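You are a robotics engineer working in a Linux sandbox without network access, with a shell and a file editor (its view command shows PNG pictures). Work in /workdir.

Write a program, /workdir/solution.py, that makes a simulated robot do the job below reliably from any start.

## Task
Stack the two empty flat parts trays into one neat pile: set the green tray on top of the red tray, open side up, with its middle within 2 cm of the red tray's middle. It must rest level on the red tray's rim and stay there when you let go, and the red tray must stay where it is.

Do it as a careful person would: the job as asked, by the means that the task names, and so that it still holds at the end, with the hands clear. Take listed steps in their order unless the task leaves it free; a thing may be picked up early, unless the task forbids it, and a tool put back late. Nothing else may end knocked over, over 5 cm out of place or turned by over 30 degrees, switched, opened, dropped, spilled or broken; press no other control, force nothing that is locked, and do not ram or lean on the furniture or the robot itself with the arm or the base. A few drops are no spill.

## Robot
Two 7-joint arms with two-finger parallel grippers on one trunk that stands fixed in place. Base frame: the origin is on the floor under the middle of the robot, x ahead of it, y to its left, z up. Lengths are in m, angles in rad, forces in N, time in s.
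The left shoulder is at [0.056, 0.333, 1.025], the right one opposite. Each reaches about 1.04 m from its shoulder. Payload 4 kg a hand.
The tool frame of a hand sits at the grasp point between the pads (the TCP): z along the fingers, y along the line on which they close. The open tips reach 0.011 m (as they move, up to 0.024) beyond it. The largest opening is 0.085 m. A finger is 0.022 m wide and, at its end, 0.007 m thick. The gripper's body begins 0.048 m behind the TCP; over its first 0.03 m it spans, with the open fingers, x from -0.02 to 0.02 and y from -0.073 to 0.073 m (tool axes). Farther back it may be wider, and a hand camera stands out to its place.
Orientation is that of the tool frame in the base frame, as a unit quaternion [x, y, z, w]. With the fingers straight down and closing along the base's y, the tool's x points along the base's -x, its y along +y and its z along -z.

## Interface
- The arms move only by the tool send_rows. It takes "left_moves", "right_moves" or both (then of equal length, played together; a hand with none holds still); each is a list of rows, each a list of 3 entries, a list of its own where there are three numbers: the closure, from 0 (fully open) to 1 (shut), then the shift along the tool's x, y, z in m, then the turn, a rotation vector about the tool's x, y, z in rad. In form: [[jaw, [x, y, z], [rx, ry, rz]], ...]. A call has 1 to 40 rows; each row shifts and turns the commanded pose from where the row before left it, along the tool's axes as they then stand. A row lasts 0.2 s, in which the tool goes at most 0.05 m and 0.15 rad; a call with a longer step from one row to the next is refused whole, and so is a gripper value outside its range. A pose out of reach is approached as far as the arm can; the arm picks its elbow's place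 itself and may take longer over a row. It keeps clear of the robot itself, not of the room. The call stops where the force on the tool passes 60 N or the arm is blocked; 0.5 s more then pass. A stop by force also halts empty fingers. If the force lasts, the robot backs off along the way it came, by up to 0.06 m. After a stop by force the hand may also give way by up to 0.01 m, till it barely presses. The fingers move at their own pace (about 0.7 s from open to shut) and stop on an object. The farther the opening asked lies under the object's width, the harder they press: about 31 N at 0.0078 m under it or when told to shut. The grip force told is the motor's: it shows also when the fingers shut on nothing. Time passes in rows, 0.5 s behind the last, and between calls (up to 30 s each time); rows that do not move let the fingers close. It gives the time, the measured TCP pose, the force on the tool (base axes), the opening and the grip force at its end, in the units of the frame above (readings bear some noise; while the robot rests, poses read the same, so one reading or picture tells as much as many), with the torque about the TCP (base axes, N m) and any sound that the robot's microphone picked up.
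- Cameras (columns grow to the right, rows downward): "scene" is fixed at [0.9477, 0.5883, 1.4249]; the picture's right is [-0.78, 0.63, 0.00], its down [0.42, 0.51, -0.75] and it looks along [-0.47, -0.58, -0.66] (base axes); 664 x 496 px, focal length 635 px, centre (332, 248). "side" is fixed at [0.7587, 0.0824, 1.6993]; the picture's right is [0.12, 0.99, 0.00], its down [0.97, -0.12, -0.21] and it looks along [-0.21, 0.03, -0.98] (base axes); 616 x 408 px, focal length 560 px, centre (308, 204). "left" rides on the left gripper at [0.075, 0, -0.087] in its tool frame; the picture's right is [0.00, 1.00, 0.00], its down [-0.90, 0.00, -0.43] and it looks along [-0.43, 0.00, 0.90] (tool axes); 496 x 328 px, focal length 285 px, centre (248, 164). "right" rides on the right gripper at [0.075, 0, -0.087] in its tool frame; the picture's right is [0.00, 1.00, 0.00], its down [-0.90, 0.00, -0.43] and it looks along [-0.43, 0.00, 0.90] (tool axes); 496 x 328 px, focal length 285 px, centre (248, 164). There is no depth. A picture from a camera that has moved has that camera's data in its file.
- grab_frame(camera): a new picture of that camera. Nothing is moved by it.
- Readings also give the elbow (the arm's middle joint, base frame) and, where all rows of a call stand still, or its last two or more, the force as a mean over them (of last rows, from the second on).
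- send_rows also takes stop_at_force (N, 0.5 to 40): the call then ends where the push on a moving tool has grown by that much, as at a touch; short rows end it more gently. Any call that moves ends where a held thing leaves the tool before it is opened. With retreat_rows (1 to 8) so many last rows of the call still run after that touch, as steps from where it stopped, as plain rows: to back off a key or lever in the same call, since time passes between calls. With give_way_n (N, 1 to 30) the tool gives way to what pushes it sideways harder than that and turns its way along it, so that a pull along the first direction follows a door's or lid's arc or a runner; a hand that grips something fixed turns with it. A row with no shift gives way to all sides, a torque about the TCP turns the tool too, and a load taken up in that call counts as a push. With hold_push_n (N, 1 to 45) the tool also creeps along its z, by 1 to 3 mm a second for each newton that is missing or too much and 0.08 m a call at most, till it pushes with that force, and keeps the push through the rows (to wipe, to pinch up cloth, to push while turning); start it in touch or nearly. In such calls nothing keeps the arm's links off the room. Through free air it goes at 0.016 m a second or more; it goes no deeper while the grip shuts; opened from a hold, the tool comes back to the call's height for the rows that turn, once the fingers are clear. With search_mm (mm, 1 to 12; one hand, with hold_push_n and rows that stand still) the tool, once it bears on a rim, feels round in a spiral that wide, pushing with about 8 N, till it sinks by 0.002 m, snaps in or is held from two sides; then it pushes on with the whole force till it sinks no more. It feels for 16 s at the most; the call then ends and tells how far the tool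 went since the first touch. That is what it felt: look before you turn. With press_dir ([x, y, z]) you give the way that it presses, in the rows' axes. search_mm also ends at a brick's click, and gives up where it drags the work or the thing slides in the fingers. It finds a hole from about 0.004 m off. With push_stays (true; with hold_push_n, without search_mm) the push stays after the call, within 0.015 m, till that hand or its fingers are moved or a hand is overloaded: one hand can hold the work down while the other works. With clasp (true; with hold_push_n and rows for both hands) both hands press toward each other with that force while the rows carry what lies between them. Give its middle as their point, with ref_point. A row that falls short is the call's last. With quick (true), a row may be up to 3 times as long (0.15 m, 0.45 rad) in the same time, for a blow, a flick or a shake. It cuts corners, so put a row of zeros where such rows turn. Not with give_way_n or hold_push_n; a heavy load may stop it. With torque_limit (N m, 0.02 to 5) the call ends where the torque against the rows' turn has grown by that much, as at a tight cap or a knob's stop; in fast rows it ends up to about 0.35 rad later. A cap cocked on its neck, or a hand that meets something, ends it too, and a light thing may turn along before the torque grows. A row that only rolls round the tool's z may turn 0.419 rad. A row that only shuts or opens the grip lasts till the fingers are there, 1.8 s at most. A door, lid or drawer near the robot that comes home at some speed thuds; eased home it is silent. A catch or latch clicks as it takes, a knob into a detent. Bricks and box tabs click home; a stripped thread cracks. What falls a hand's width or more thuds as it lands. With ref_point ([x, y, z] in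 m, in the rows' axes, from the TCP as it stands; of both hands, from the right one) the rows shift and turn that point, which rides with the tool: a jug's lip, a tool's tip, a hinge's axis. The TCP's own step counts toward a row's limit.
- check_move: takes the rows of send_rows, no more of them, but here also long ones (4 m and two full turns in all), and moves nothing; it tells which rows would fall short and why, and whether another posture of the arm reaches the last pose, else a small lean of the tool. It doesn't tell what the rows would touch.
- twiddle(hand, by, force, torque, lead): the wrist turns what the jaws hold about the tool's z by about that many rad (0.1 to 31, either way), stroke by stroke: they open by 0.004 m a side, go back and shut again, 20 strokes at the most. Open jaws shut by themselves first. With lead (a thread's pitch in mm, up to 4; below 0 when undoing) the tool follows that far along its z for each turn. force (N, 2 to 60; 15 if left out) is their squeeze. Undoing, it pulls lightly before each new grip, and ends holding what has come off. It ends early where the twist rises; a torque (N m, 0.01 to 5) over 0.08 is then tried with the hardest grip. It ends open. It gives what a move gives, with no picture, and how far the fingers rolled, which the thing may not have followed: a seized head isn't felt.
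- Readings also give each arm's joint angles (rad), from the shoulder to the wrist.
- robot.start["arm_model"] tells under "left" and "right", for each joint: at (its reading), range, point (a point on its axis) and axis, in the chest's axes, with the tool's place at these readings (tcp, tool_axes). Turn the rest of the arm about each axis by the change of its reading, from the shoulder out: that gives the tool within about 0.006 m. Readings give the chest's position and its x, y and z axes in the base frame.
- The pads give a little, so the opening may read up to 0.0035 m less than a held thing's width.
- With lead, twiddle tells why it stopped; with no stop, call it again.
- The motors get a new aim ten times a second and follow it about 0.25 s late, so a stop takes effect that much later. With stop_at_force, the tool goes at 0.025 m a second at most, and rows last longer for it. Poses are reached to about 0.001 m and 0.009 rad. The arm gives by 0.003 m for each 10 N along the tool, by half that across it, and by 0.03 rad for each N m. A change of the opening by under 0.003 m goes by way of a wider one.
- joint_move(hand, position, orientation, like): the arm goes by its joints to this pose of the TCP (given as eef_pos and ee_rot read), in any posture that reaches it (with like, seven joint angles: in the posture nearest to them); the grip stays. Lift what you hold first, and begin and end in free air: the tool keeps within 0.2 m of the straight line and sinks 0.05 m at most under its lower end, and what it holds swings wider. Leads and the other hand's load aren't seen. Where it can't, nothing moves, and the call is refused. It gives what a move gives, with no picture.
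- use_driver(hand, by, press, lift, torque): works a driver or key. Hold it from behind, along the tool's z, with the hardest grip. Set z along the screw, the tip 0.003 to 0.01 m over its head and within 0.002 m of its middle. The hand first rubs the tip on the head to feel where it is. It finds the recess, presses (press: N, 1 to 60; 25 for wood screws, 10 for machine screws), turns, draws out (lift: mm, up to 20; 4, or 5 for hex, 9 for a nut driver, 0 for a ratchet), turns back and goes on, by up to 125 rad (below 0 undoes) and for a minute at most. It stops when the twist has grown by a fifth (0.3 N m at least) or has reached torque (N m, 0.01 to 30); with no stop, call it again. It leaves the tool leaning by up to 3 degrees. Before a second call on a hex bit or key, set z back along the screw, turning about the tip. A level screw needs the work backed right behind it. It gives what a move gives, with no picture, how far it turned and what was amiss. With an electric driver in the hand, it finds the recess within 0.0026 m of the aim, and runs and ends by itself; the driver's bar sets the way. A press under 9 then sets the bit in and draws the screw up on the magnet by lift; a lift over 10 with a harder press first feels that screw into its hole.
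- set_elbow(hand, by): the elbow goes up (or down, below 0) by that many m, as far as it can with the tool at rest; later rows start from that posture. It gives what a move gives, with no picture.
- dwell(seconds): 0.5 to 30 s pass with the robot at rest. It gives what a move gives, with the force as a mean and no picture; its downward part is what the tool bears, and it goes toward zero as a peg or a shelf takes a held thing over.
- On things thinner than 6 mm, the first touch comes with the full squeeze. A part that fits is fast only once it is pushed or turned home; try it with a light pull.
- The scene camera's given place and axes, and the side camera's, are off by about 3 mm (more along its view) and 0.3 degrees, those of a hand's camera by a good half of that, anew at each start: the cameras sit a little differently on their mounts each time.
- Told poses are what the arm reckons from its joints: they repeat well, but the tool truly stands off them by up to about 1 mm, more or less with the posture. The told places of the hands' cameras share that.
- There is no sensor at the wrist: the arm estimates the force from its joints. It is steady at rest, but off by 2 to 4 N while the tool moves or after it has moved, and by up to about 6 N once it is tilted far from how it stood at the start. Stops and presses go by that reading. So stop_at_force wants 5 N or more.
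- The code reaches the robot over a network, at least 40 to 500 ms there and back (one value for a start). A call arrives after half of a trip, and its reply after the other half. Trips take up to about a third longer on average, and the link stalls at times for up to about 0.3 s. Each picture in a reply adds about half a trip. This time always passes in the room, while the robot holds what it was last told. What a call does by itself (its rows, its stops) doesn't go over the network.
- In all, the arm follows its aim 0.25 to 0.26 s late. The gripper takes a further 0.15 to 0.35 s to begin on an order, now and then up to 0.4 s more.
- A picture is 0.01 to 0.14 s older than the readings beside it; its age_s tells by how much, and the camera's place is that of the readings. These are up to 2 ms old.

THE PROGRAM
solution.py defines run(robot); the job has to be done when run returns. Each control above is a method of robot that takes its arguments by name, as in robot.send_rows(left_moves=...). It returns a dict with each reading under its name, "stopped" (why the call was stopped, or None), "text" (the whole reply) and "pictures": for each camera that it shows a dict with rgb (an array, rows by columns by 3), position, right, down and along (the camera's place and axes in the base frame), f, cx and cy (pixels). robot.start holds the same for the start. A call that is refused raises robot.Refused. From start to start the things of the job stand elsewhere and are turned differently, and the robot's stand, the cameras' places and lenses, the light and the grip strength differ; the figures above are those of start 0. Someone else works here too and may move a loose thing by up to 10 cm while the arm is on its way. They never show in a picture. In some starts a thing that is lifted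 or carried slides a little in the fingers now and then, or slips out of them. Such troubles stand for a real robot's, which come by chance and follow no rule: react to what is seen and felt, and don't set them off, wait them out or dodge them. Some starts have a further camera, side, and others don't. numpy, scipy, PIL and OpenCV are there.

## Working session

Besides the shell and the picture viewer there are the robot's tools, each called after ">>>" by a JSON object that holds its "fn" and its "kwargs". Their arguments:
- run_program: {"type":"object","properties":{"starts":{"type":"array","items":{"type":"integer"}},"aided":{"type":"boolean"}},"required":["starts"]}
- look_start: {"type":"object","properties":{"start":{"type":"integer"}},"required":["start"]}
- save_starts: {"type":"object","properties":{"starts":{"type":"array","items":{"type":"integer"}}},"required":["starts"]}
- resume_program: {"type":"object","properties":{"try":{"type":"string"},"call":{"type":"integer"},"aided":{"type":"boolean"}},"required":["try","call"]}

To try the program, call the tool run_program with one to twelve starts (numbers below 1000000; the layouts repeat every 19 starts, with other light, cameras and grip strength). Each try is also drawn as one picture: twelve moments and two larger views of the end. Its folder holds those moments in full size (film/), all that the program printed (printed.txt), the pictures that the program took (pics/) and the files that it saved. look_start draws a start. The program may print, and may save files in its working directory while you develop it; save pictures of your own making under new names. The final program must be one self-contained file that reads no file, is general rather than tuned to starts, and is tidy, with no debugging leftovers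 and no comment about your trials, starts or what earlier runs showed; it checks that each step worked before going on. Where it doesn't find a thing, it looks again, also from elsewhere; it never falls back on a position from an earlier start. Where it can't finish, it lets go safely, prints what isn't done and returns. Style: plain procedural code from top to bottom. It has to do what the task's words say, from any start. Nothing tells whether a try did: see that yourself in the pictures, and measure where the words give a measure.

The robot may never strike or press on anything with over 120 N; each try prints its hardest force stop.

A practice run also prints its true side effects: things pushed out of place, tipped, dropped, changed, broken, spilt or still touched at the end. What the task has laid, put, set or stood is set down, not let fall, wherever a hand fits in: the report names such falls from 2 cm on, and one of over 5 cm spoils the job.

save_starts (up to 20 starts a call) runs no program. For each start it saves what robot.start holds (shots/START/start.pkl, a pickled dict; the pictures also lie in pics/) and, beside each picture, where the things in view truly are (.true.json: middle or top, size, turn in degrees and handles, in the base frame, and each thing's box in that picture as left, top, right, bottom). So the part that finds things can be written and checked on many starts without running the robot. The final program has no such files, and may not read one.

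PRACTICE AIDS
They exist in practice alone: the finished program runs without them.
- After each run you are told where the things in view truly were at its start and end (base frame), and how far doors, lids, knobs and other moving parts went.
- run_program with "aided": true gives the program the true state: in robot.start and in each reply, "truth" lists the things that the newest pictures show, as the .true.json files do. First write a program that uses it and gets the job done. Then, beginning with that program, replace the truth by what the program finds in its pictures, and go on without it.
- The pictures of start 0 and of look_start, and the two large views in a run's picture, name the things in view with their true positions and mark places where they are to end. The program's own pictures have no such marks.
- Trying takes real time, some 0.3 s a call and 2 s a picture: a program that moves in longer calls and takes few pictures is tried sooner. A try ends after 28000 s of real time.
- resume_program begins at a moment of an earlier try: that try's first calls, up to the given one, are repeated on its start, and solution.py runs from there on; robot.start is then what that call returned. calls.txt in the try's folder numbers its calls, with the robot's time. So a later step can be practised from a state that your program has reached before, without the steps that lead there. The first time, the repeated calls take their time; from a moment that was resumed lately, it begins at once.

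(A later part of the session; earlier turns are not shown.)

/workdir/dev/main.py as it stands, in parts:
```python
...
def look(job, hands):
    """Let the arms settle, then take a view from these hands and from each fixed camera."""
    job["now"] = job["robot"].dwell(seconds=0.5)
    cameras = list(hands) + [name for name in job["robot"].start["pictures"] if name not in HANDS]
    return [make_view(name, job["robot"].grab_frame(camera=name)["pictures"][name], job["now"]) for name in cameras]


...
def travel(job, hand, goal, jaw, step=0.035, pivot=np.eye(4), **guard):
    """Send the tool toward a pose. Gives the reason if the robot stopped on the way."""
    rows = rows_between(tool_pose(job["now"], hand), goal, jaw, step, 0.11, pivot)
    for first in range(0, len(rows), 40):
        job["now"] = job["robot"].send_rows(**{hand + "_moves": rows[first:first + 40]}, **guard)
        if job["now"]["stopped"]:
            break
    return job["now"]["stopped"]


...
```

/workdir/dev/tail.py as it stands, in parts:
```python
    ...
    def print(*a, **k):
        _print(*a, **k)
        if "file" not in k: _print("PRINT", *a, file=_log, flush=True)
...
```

View /workdir/runs/014_start233/film.png

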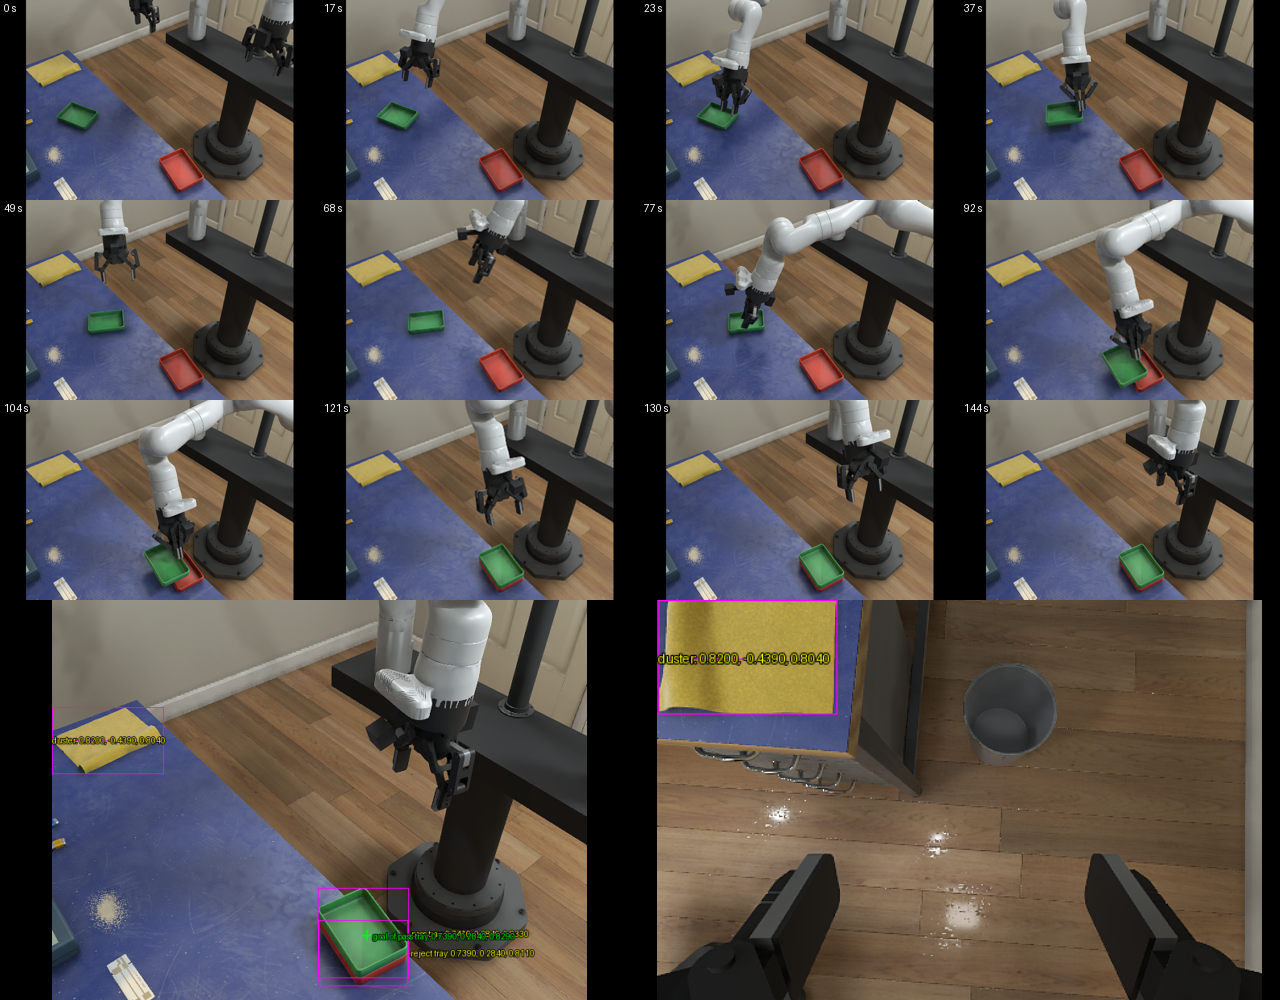

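```bash
cd /workdir && awk '{printf "%s:%s ", $1, $4} END{print ""}' runs/014_start233/calls.txt | sed 's/grab_frame/g/g; s/send_rows/S/g'; ls runs/014_start233/pics | grep png | tr '\n' ' '
```

```text
1:dwell 2:g 3:g 4:S 5:joint_move 6:S 7:dwell 8:g 9:g 10:g 11:check_move 12:S 13:dwell 14:g 15:g 16:g 17:S 18:S 19:S 20:dwell 21:g 22:g 23:g 24:S 25:dwell 26:g 27:g 28:g 29:S 30:S 31:S 32:S 33:S 34:dwell 35:g 36:g 37:g 38:S 39:dwell 40:g 41:g 42:g 43:S 44:joint_move 45:S 46:dwell 47:g 48:g 49:g 50:check_move 51:S 52:dwell 53:g 54:g 55:g 56:S 57:S 58:S 59:dwell 60:g 61:g 62:g 63:S 64:S 65:dwell 66:g 67:g 68:g 69:S 70:dwell 71:g 72:g 73:g 74:S 75:S 76:dwell 77:g 78:g 79:g 80:S 81:dwell 82:g 83:g 84:g 85:S 86:S 87:dwell 88:g 89:g 90:g 91:S 92:S 93:S 94:dwell 95:g 96:g 97:g 98:S 99:dwell 100:g 101:g 102:g 103:joint_move 104:S 105:dwell 106:g 107:g 108:g 109:S 
000_left.png 000_right.png 000_scene.png 000_side.png 002_scene.png 003_side.png 009_right.png 010_scene.png 011_side.png 015_right.png 017_scene.png 018_side.png 024_right.png 025_scene.png 026_side.png 029_right.png 030_scene.png 031_side.png 040_right.png 041_scene.png 042_side.png 045_right.png 046_scene.png 047_side.png 054_left.png 055_scene.png 056_side.png 060_left.png 061_scene.png 062_side.png 068_left.png 069_scene.png 070_side.png 075_left.png 076_scene.png 077_side.png 080_left.png 081_scene.png 082_side.png 086_left.png 087_scene.png 088_side.png 091_left.png 092_scene.png 093_side.png 097_left.png 098_scene.png 099_side.png 105_left.png 106_scene.png 107_side.png 110_left.png 111_scene.png 112_side.png 117_left.png 118_scene.png 119_side.png 
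```

>>> {"fn": "run_program", "kwargs": {"starts": [1003,4871,20555,73129,150042,288817,431660,590291,777013,912348]}}

```text
start 1003: the program ran to its end; ended at 100 s after 77 calls; force stops 0; side effects: none; picture: runs/015_start1003/film.png
truly, at the start (base frame, m): pass tray middle [0.93, 0.054, 0.811], turned -65.0 degrees; reject tray middle [0.762, 0.173, 0.811], turned -37.0 degrees
truly, at the end (base frame, m): pass tray middle [0.762, 0.173, 0.833], turned -37.0 degrees; reject tray middle [0.762, 0.173, 0.811], turned -37.0 degrees; micro plug middle [0.978, 0.206, 0.802], turned -93.0 degrees; zip bag middle [1.008, 0.218, 0.803], its own corners [[0.962, 0.25, 0.804], [0.958, 0.192, 0.805], [1.052, 0.186, 0.802], [1.056, 0.244, 0.805]], 100% lying open; charging lead middle [1.007, 0.22, 0.801]; USB plug middle [1.018, 0.224, 0.803], turned -124.0 degrees; duster middle [0.82, -0.489, 0.804], its own corners [[0.726, -0.414, 0.801], [0.736, -0.584, 0.801], [0.916, -0.57, 0.801], [0.903, -0.407, 0.801]], 95% lying open; arm card middle [0.997, 0.334, 0.804], turned 177.0 degrees
truly, parts that move: guide cover turns from 0 (shut) to 178 (open) degrees: -0 at the start, -0 to -0 on the way, -0 at the end; propeller turns from 0 (shut) to 360 (open) degrees: 1.3 at the start, 1.3 to 1.3 on the way, 1.3 at the end; throttle dial turns from 0 (shut) to 120 (open) degrees: 0 at the start, 0 to 0 on the way, 0 at the end; propeller turns from 0 (shut) to 360 (open) degrees: 0 at the start, 0 to 0 on the way, 0 at the end; propeller turns from 0 (shut) to 360 (open) degrees: 1.3 at the start, 1.3 to 1.3 on the way, 1.3 at the end
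Starting over: the green tray is not between the fingers
Done: the green tray rests level on the red tray's rim.

start 4871: the program ran to its end; ended at 125 s after 138 calls; force stops 0; side effects: none; picture: runs/015_start4871/film.png
truly, at the start (base frame, m): pass tray middle [0.768, -0.126, 0.811], turned -65.0 degrees; reject tray middle [0.717, 0.252, 0.811], turned 138.0 degrees; duster middle [0.72, -0.439, 0.804], its own corners [[0.626, -0.364, 0.801], [0.636, -0.534, 0.801], [0.816, -0.52, 0.801], [0.803, -0.357, 0.801]], 95% lying open
truly, at the end (base frame, m): pass tray middle [0.716, 0.253, 0.833], turned -41.0 degrees; reject tray middle [0.717, 0.252, 0.811], turned 138.0 degrees; zip bag middle [0.908, 0.268, 0.803], its own corners [[0.862, 0.3, 0.804], [0.858, 0.242, 0.805], [0.952, 0.236, 0.802], [0.956, 0.294, 0.805]], 100% lying open; charging lead middle [0.907, 0.27, 0.801]; USB plug middle [0.918, 0.274, 0.803], turned -124.0 degrees; arm card middle [0.897, 0.384, 0.804], turned 177.0 degrees; arm card middle [0.932, 0.125, 0.801], turned -88.0 degrees; guide cover middle [0.96, 0.39, 0.803], turned to -0.0 degrees (shut 0.0, open 178.0); build guide middle [0.96, 0.39, 0.802], turned -86.0 degrees; duster middle [0.72, -0.439, 0.804], its own corners [[0.626, -0.364, 0.801], [0.636, -0.534, 0.801], [0.816, -0.52, 0.801], [0.803, -0.357, 0.801]], 95% lying open
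truly, parts that move: throttle dial turns from 0 (shut) to 120 (open) degrees: 0 at the start, 0 to 0 on the way, 0 at the end; charger mode slider slides from 0 (shut) to 32 (open) mm: 0 at the start, 0 to 0 on the way, 0 at the end; charger start key slides from 0 (shut) to 2 (open) mm: -0 at the start, -0 to -0 on the way, -0 at the end; top drawer unit drawer slides from 0 (shut) to 355 (open) mm: 0 at the start, 0 to 0 on the way, 0 at the end; guide cover turns from 0 (shut) to 178 (open) degrees: -0 at the start, -0 to -0 on the way, -0 at the end
Starting over: the green tray is not between the fingers
Starting over: the green tray is not between the fingers
Done: the green tray rests level on the red tray's rim.

start 20555: the program ran to its end; ended at 50 s after 48 calls; force stops 0; side effects: none; picture: runs/015_start20555/film.png
truly, at the start (base frame, m): pass tray middle [0.752, -0.125, 0.811], turned -65.0 degrees; reject tray middle [0.795, 0.097, 0.811], turned 143.0 degrees; duster middle [0.77, -0.489, 0.804], its own corners [[0.676, -0.414, 0.801], [0.687, -0.583, 0.801], [0.866, -0.57, 0.801], [0.853, -0.407, 0.801]], 95% lying open
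truly, at the end (base frame, m): pass tray middle [0.796, 0.096, 0.833], turned -37.0 degrees; reject tray middle [0.795, 0.097, 0.811], turned 143.0 degrees; micro plug middle [0.928, 0.206, 0.802], turned -93.0 degrees; zip bag middle [0.958, 0.218, 0.803], its own corners [[0.912, 0.25, 0.804], [0.908, 0.192, 0.805], [1.002, 0.186, 0.802], [1.006, 0.244, 0.805]], 100% lying open; charging lead middle [0.957, 0.22, 0.801]; arm card middle [0.982, 0.076, 0.801], turned -88.0 degrees; USB plug middle [0.968, 0.224, 0.803], turned -124.0 degrees; duster middle [0.77, -0.489, 0.804], its own corners [[0.676, -0.414, 0.801], [0.687, -0.583, 0.801], [0.866, -0.57, 0.801], [0.853, -0.407, 0.801]], 95% lying open; arm card middle [0.947, 0.334, 0.804], turned 177.0 degrees; white clockwise motor pod middle [1.028, 0.202, 0.816], turned -63.0 degrees; propeller middle [1.036, 0.223, 0.821], turned to 0.0 degrees (shut 0.0, open 360.0); drone canopy middle [1.068, 0.161, 0.809], turned -90.0 degrees; black anticlockwise motor pod middle [1.039, 0.266, 0.821], turned 87.0 degrees; guide cover middle [1.01, 0.341, 0.803], turned to -0.0 degrees (shut 0.0, open 178.0); build guide middle [1.01, 0.341, 0.802], turned -86.0 degrees; propeller middle [1.051, 0.284, 0.806], turned to 1.3 degrees (shut 0.0, open 360.0)
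truly, parts that move: throttle dial turns from 0 (shut) to 120 (open) degrees: 0 at the start, 0 to 0 on the way, 0 at the end; thrust stand switch turns from 0 (shut) to 24 (open) degrees: 0 at the start, 0 to 0 on the way, 0 at the end; top drawer unit drawer slides from 0 (shut) to 355 (open) mm: 0 at the start, 0 to 0 on the way, 0 at the end; propeller turns from 0 (shut) to 360 (open) degrees: 0 at the start, 0 to 0 on the way, 0 at the end; propeller turns from 0 (shut) to 360 (open) degrees: 1.3 at the start, 1.3 to 1.3 on the way, 1.3 at the end; guide cover turns from 0 (shut) to 178 (open) degrees: -0 at the start, -0 to -0 on the way, -0 at the end
Done: the green tray rests level on the red tray's rim.

start 73129: the program ran to its end; ended at 73 s after 47 calls; force stops 0; side effects: none; picture: runs/015_start73129/film.png
truly, at the start (base frame, m): pass tray middle [0.743, -0.241, 0.811], turned -65.0 degrees; reject tray middle [0.726, 0.308, 0.811], turned 3.0 degrees; duster middle [0.72, -0.489, 0.804], its own corners [[0.626, -0.414, 0.801], [0.636, -0.584, 0.801], [0.816, -0.57, 0.801], [0.803, -0.407, 0.801]], 95% lying open; micro plug middle [0.878, 0.206, 0.802], turned -93.0 degrees; zip bag middle [0.908, 0.218, 0.803], its own corners [[0.862, 0.25, 0.804], [0.858, 0.192, 0.805], [0.952, 0.186, 0.802], [0.956, 0.244, 0.805]], 100% lying open; charging lead middle [0.907, 0.22, 0.801]
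truly, at the end (base frame, m): pass tray middle [0.726, 0.308, 0.833], turned 3.0 degrees; reject tray middle [0.726, 0.308, 0.811], turned 3.0 degrees; micro plug middle [0.878, 0.206, 0.802], turned -93.0 degrees; arm card middle [0.897, 0.334, 0.804], turned 177.0 degrees; zip bag middle [0.908, 0.218, 0.803], its own corners [[0.862, 0.25, 0.804], [0.858, 0.192, 0.805], [0.952, 0.186, 0.802], [0.956, 0.244, 0.805]], 100% lying open; charging lead middle [0.907, 0.22, 0.801]; USB plug middle [0.918, 0.224, 0.803], turned -124.0 degrees; guide cover middle [0.96, 0.34, 0.803], turned to -0.0 degrees (shut 0.0, open 178.0); build guide middle [0.96, 0.34, 0.802], turned -86.0 degrees; white clockwise motor pod middle [0.978, 0.202, 0.816], turned -63.0 degrees; parts list middle [0.965, 0.339, 0.8], its own corners [[0.887, 0.387, 0.8], [0.894, 0.28, 0.8], [1.044, 0.29, 0.8], [1.036, 0.398, 0.8]], 100% lying open; propeller middle [0.986, 0.223, 0.821], turned to 0.0 degrees (shut 0.0, open 360.0); black anticlockwise motor pod middle [0.989, 0.266, 0.821], turned 87.0 degrees; duster middle [0.72, -0.489, 0.804], its own corners [[0.626, -0.414, 0.801], [0.636, -0.584, 0.801], [0.816, -0.57, 0.801], [0.803, -0.407, 0.801]], 95% lying open; arm card middle [0.932, 0.075, 0.801], turned -88.0 degrees; arm card middle [0.991, 0.331, 0.806], turned 180.0 degrees
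truly, parts that move: throttle dial turns from 0 (shut) to 120 (open) degrees: 0 at the start, 0 to 0 on the way, 0 at the end; charger mode slider slides from 0 (shut) to 32 (open) mm: 0 at the start, 0 to 0 on the way, 0 at the end; charger start key slides from 0 (shut) to 2 (open) mm: -0 at the start, -0 to -0 on the way, -0 at the end; top drawer unit drawer slides from 0 (shut) to 355 (open) mm: 0 at the start, 0 to 0 on the way, 0 at the end; thrust stand switch turns from 0 (shut) to 24 (open) degrees: 0 at the start, 0 to 0 on the way, 0 at the end; guide cover turns from 0 (shut) to 178 (open) degrees: -0 at the start, -0 to -0 on the way, -0 at the end; propeller turns from 0 (shut) to 360 (open) degrees: 0 at the start, 0 to 0 on the way, 0 at the end; propeller turns from 0 (shut) to 360 (open) degrees: 1.3 at the start, 1.3 to 1.3 on the way, 1.3 at the end
Done: the green tray rests level on the red tray's rim.

start 150042: the program ran to its end; ended at 61 s after 65 calls; force stops 0; side effects: none; picture: runs/015_start150042/film.png
truly, at the start (base frame, m): pass tray middle [0.887, 0.01, 0.811], turned -65.0 degrees; reject tray middle [0.751, -0.055, 0.811], turned 101.0 degrees
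truly, at the end (base frame, m): pass tray middle [0.751, -0.057, 0.833], turned -79.0 degrees; reject tray middle [0.751, -0.055, 0.811], turned 101.0 degrees; arm card middle [0.982, 0.026, 0.801], turned -88.0 degrees; zip bag middle [0.958, 0.168, 0.803], its own corners [[0.912, 0.2, 0.804], [0.908, 0.142, 0.805], [1.002, 0.136, 0.802], [1.006, 0.194, 0.805]], 100% lying open; charging lead middle [0.957, 0.17, 0.801]; USB plug middle [0.968, 0.174, 0.803], turned -124.0 degrees
truly, parts that move: guide cover turns from 0 (shut) to 178 (open) degrees: -0 at the start, -0 to -0 on the way, -0 at the end
Done: the green tray rests level on the red tray's rim.

start 288817: the program ran to its end; ended at 74 s after 76 calls; force stops 0; side effects: none; picture: runs/015_start288817/film.png
truly, at the start (base frame, m): pass tray middle [0.743, -0.241, 0.811], turned -65.0 degrees; reject tray middle [0.726, 0.308, 0.811], turned 3.0 degrees
truly, at the end (base frame, m): pass tray middle [0.725, 0.308, 0.833], turned 4.0 degrees; reject tray middle [0.726, 0.308, 0.811], turned 3.0 degrees; micro plug middle [0.878, 0.206, 0.802], turned -93.0 degrees; arm card middle [0.897, 0.334, 0.804], turned 177.0 degrees; zip bag middle [0.908, 0.218, 0.803], its own corners [[0.862, 0.25, 0.804], [0.858, 0.192, 0.805], [0.952, 0.186, 0.802], [0.956, 0.244, 0.805]], 100% lying open; charging lead middle [0.907, 0.22, 0.801]; USB plug middle [0.918, 0.224, 0.803], turned -124.0 degrees; guide cover middle [0.96, 0.34, 0.803], turned to -0.0 degrees (shut 0.0, open 178.0); white clockwise motor pod middle [0.978, 0.202, 0.816], turned -63.0 degrees; propeller middle [0.986, 0.223, 0.821], turned to 0.0 degrees (shut 0.0, open 360.0); black anticlockwise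 motor pod middle [0.989, 0.266, 0.821], turned 87.0 degrees; arm card middle [0.932, 0.075, 0.801], turned -88.0 degrees; drone canopy middle [1.018, 0.161, 0.809], turned -90.0 degrees; white clockwise motor pod middle [1.054, 0.269, 0.82], turned 2.0 degrees; black anticlockwise motor pod middle [1.042, 0.224, 0.818], turned 178.0 degrees; propeller middle [1.049, 0.206, 0.805], turned to 0.0 degrees (shut 0.0, open 360.0)
truly, parts that move: throttle dial turns from 0 (shut) to 120 (open) degrees: 0 at the start, 0 to 0 on the way, 0 at the end; charger mode slider slides from 0 (shut) to 32 (open) mm: 0 at the start, 0 to 0 on the way, 0 at the end; charger start key slides from 0 (shut) to 2 (open) mm: -0 at the start, -0 to -0 on the way, -0 at the end; top drawer unit drawer slides from 0 (shut) to 355 (open) mm: 0 at the start, 0 to 0 on the way, 0 at the end; thrust stand switch turns from 0 (shut) to 24 (open) degrees: 0 at the start, 0 to 0 on the way, 0 at the end; guide cover turns from 0 (shut) to 178 (open) degrees: -0 at the start, -0 to -0 on the way, -0 at the end; propeller turns from 0 (shut) to 360 (open) degrees: 0 at the start, 0 to 0 on the way, 0 at the end; propeller turns from 0 (shut) to 360 (open) degrees: 0 at the start, 0 to 0 on the way, 0 at the end
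Starting over: the green tray is not between the fingers
Done: the green tray rests level on the red tray's rim.

start 431660: the program ran to its end; ended at 50 s after 48 calls; force stops 0; side effects: none; picture: runs/015_start431660/film.png
truly, at the start (base frame, m): pass tray middle [0.887, 0.01, 0.811], turned -65.0 degrees; reject tray middle [0.751, -0.055, 0.811], turned 101.0 degrees
truly, at the end (base frame, m): pass tray middle [0.751, -0.055, 0.833], turned -78.0 degrees; reject tray middle [0.751, -0.055, 0.811], turned 101.0 degrees; micro plug middle [0.928, 0.156, 0.802], turned -93.0 degrees; arm card middle [0.982, 0.025, 0.801], turned -88.0 degrees; zip bag middle [0.958, 0.168, 0.803], its own corners [[0.912, 0.2, 0.804], [0.908, 0.142, 0.805], [1.002, 0.136, 0.802], [1.006, 0.194, 0.805]], 100% lying open; charging lead middle [0.957, 0.17, 0.801]; USB plug middle [0.968, 0.174, 0.803], turned -124.0 degrees; throttle dial middle [1.05, -0.17, 0.852], turned to 0.0 degrees (shut 0.0, open 120.0)
truly, parts that move: throttle dial turns from 0 (shut) to 120 (open) degrees: 0 at the start, 0 to 0 on the way, 0 at the end; propeller turns from 0 (shut) to 360 (open) degrees: 1.3 at the start, 1.3 to 1.3 on the way, 1.3 at the end; thrust stand switch turns from 0 (shut) to 24 (open) degrees: 0 at the start, 0 to 0 on the way, 0 at the end; guide cover turns from 0 (shut) to 178 (open) degrees: -0 at the start, -0 to -0 on the way, -0 at the end
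Done: the green tray rests level on the red tray's rim.

start 590291: the program ran to its end; ended at 50 s after 48 calls; force stops 0; side effects: none; picture: runs/015_start590291/film.png
truly, at the start (base frame, m): pass tray middle [0.887, 0.01, 0.811], turned -65.0 degrees; reject tray middle [0.751, -0.055, 0.811], turned 101.0 degrees
truly, at the end (base frame, m): pass tray middle [0.752, -0.056, 0.833], turned -78.0 degrees; reject tray middle [0.751, -0.055, 0.811], turned 101.0 degrees; micro plug middle [0.928, 0.156, 0.802], turned -93.0 degrees; arm card middle [0.982, 0.025, 0.801], turned -88.0 degrees; zip bag middle [0.958, 0.168, 0.803], its own corners [[0.912, 0.2, 0.804], [0.908, 0.142, 0.805], [1.002, 0.136, 0.802], [1.006, 0.194, 0.805]], 100% lying open; charging lead middle [0.957, 0.17, 0.801]; USB plug middle [0.968, 0.174, 0.803], turned -124.0 degrees; throttle dial middle [1.05, -0.17, 0.852], turned to 0.0 degrees (shut 0.0, open 120.0)
truly, parts that move: throttle dial turns from 0 (shut) to 120 (open) degrees: 0 at the start, 0 to 0 on the way, 0 at the end; propeller turns from 0 (shut) to 360 (open) degrees: 1.3 at the start, 1.3 to 1.3 on the way, 1.3 at the end; guide cover turns from 0 (shut) to 178 (open) degrees: -0 at the start, -0 to -0 on the way, -0 at the end; charger mode slider slides from 0 (shut) to 32 (open) mm: 0 at the start, 0 to 0 on the way, 0 at the end
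Done: the green tray rests level on the red tray's rim.

start 777013: the program ran to its end; ended at 50 s after 48 calls; force stops 0; side effects: none; picture: runs/015_start777013/film.png
truly, at the start (base frame, m): pass tray middle [0.798, -0.156, 0.811], turned -65.0 degrees; reject tray middle [0.733, 0.264, 0.811], turned -41.0 degrees; duster middle [0.77, -0.439, 0.804], its own corners [[0.676, -0.364, 0.801], [0.686, -0.534, 0.801], [0.866, -0.52, 0.801], [0.853, -0.357, 0.801]], 95% lying open
truly, at the end (base frame, m): pass tray middle [0.734, 0.264, 0.833], turned -41.0 degrees; reject tray middle [0.733, 0.264, 0.811], turned -41.0 degrees; micro plug middle [0.928, 0.256, 0.802], turned -93.0 degrees; zip bag middle [0.958, 0.268, 0.803], its own corners [[0.912, 0.3, 0.804], [0.908, 0.242, 0.805], [1.002, 0.236, 0.802], [1.006, 0.294, 0.805]], 100% lying open; charging lead middle [0.957, 0.27, 0.801]; arm card middle [0.947, 0.384, 0.804], turned 177.0 degrees; USB plug middle [0.968, 0.274, 0.803], turned -124.0 degrees; duster middle [0.77, -0.439, 0.804], its own corners [[0.676, -0.364, 0.801], [0.686, -0.534, 0.801], [0.866, -0.52, 0.801], [0.853, -0.357, 0.801]], 95% lying open; arm card middle [0.982, 0.125, 0.801], turned -88.0 degrees; white clockwise motor pod middle [1.028, 0.252, 0.816], turned -63.0 degrees; guide cover middle [1.01, 0.39, 0.803], turned to -0.0 degrees (shut 0.0, open 178.0); build guide middle [1.01, 0.39, 0.802], turned -86.0 degrees; parts list middle [1.015, 0.389, 0.8], its own corners [[0.937, 0.437, 0.8], [0.944, 0.33, 0.8], [1.094, 0.34, 0.8], [1.086, 0.448, 0.8]], 100% lying open; black anticlockwise motor pod middle [1.039, 0.316, 0.821], turned 87.0 degrees
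truly, parts that move: throttle dial turns from 0 (shut) to 120 (open) degrees: 0 at the start, 0 to 0 on the way, 0 at the end; charger mode slider slides from 0 (shut) to 32 (open) mm: 0 at the start, 0 to 0 on the way, 0 at the end; charger start key slides from 0 (shut) to 2 (open) mm: -0 at the start, -0 to -0 on the way, -0 at the end; top drawer unit drawer slides from 0 (shut) to 355 (open) mm: 0 at the start, 0 to 0 on the way, 0 at the end; guide cover turns from 0 (shut) to 178 (open) degrees: -0 at the start, -0 to -0 on the way, -0 at the end; propeller turns from 0 (shut) to 360 (open) degrees: 1.3 at the start, 1.3 to 1.3 on the way, 1.3 at the end
Done: the green tray rests level on the red tray's rim.

start 912348: the program ran to its end; ended at 61 s after 48 calls; force stops 0; side effects: none; picture: runs/015_start912348/film.png
truly, at the start (base frame, m): pass tray middle [0.87, 0.002, 0.811], turned -65.0 degrees; reject tray middle [0.732, -0.022, 0.811], turned -1.0 degrees; duster middle [0.77, -0.439, 0.804], its own corners [[0.676, -0.364, 0.801], [0.686, -0.534, 0.801], [0.866, -0.52, 0.801], [0.853, -0.357, 0.801]], 95% lying open
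truly, at the end (base frame, m): pass tray middle [0.732, -0.023, 0.833], turned -1.0 degrees; reject tray middle [0.732, -0.022, 0.811], turned -1.0 degrees; duster middle [0.77, -0.439, 0.804], its own corners [[0.676, -0.364, 0.801], [0.686, -0.534, 0.801], [0.866, -0.52, 0.801], [0.853, -0.357, 0.801]], 95% lying open; flight cell middle [0.968, -0.196, 0.804], turned -7.0 degrees
truly, parts that move: throttle dial turns from 0 (shut) to 120 (open) degrees: 0 at the start, 0 to 0 on the way, 0 at the end; guide cover turns from 0 (shut) to 178 (open) degrees: -0 at the start, -0 to -0 on the way, -0 at the end; top drawer unit drawer slides from 0 (shut) to 355 (open) mm: 0 at the start, 0 to 0 on the way, 0 at the end
Done: the green tray rests level on the red tray's rim.
```

```bash
cd /workdir && python3 - <<'E'
from PIL import Image, ImageDraw
import glob,os
rows=[]
for s in (1003,4871,288817):
    d=f'runs/015_start{s}/'
    print(s,' '.join({'grab_frame':'g','send_rows':'S','dwell':'|','joint_move':'J','check_move':'c'}[l.split()[3]] for l in open(d+'calls.txt')).replace(' g',''))
    rows.append([f for f in sorted(glob.glob(d+'pics/*_scene.png'))])
W,H=200,150
n=max(map(len,rows)); cols=9
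import math
tot=sum(math.ceil(len(r)/cols) for r in rows)
im=Image.new('RGB',(W*cols,H*tot)); y=0
for r in rows:
    for i,f in enumerate(r):
        a=Image.open(f).convert('RGB').resize((W,H)); ImageDraw.Draw(a).text((2,2),f.split('start')[1].split('/')[0]+' '+os.path.basename(f)[:3],fill='yellow'); im.paste(a,(W*(i%cols),H*(y+i//cols)))
    y+=math.ceil(len(r)/cols)
im.save('pics/m.png')
fs=sorted(glob.glob('runs/015_start*/film.png'))
im=Image.new('RGB',(356*5,266*2))
for i,f in enumerate(fs):
    last=sorted(glob.glob(os.path.dirname(f)+'/film/*'))[-1]
    a=Image.open(f).convert('RGB').crop((986,400,1254,600)).resize((356,266),Image.LANCZOS); ImageDraw.Draw(a).text((2,2),f.split('start')[1].split('/')[0],fill='yellow'); im.paste(a,(356*(i%5),266*(i//5)))
im.save('pics/e.png')
E
cmp solution.py dev/main.py && cmp solution.py runs/015_start1003/solution.py && echo identical; grep -nE "open\(|pickle|truth|import " solution.py; grep -n "#" solution.py | grep -v -- "-----"
```

```text
1003 | S J S | c S | S S S | S S S S S S | J S | c S | S S S | S S | S | S S | S S S | S
4871 | J S | c S | S S S | S S S S S S | J S | c S | S S S | S S S S S S | J S | c S | S S S | S S | S | S S | S | S S | S | S S | S | S S | S S S | S
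288817 | J S | c S | S S S | S S S S S S | J S | c S | S S S | S S | S | S S | S S S | S
identical
7:import cv2
8:import numpy as np
9:from scipy.ndimage import map_coordinates
10:from scipy.optimize import least_squares
11:from scipy.spatial.transform import Rotation
13:# The trays. The outline runs along the bevelled rim or foot, each given as (inset, height above the middle).
17:# The robot.
24:# The moves.
25:HOVER = 0.12        # back along the fingers from a pinch, for a view of the whole tray
26:ABOVE = 0.035       # up from a pinch, with the finger tips clear of the rim
27:CARRY = 0.042       # of the carried tray's foot above the bench
28:GAP = 0.010         # left under the tray before it is lowered by touch
31:# The space in which trays are looked for.
36:# How far a tray may be from its expected pose: shift (m) and turn (rad) in its own axes.
42:# A smaller tilt of the green tray than this is taken for level; lying on a rim by one end tilts it far more.
214:    sunk = 0.006 if colour == "green" else 0.0      # so that red's rim doesn't swallow the foot that rests on it
```

View /workdir/pics/m.png

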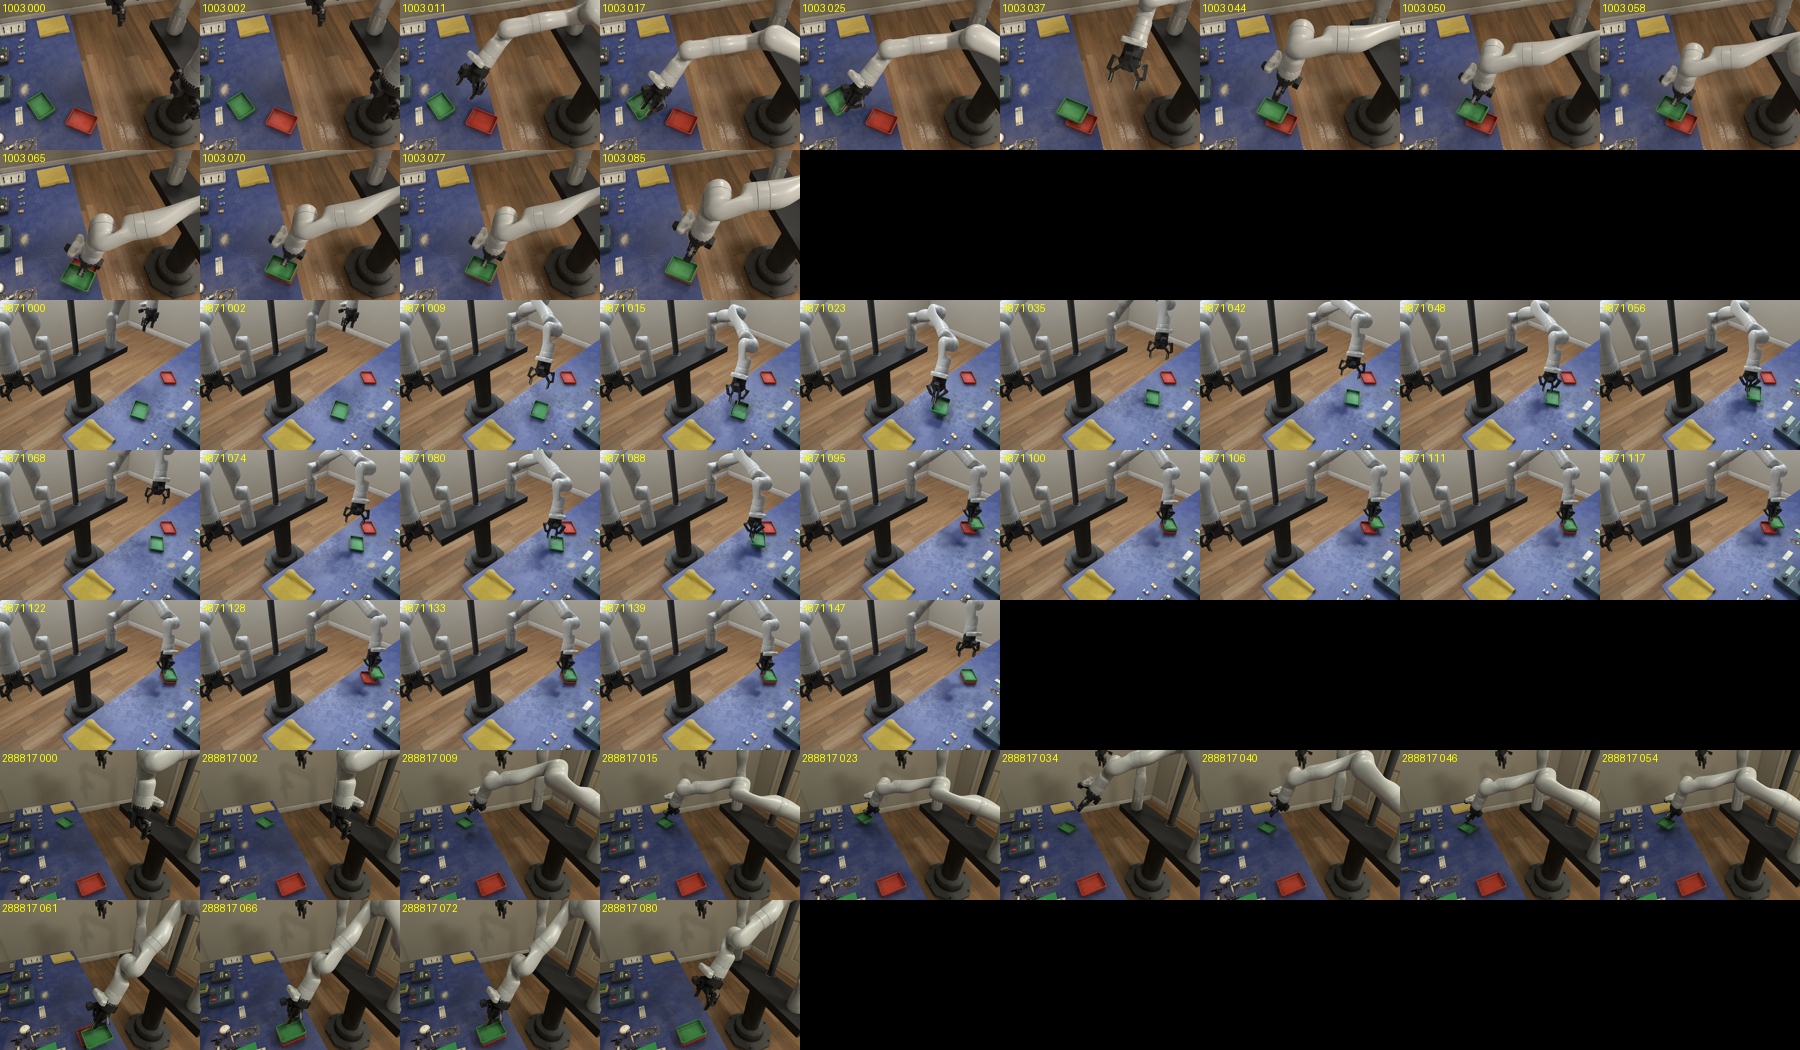

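View /workdir/pics/e.png

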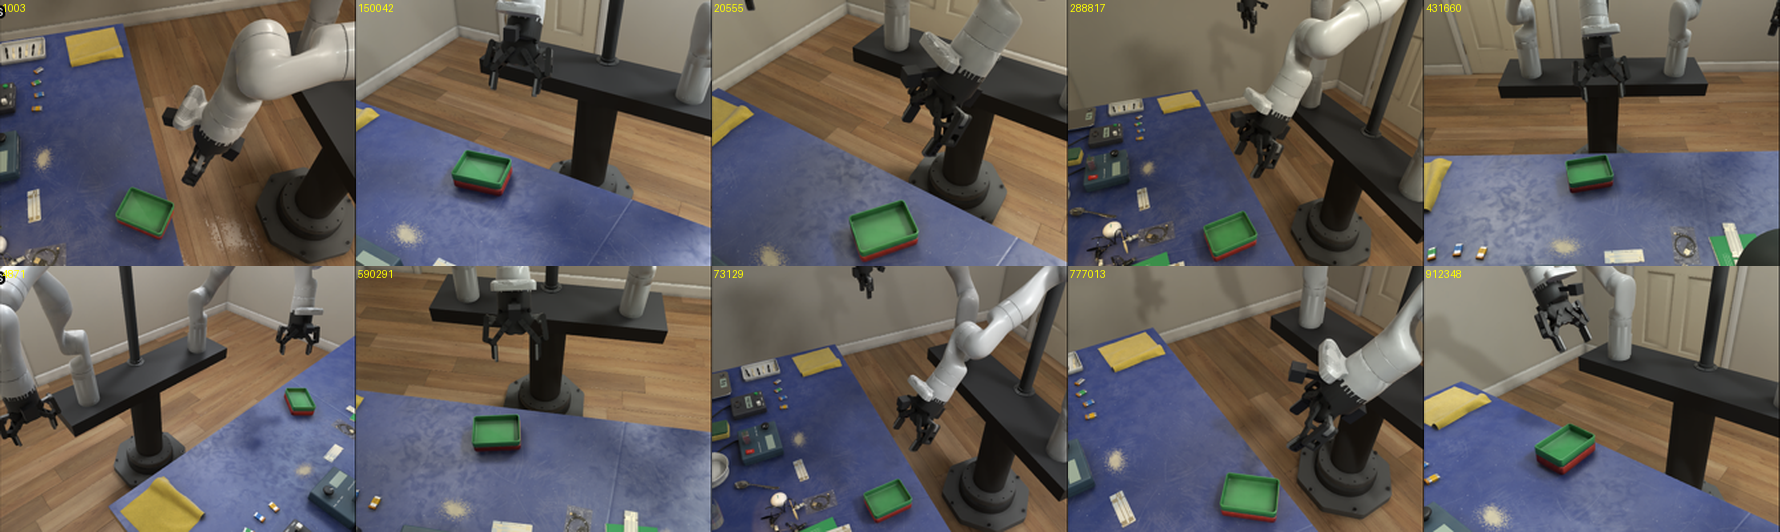

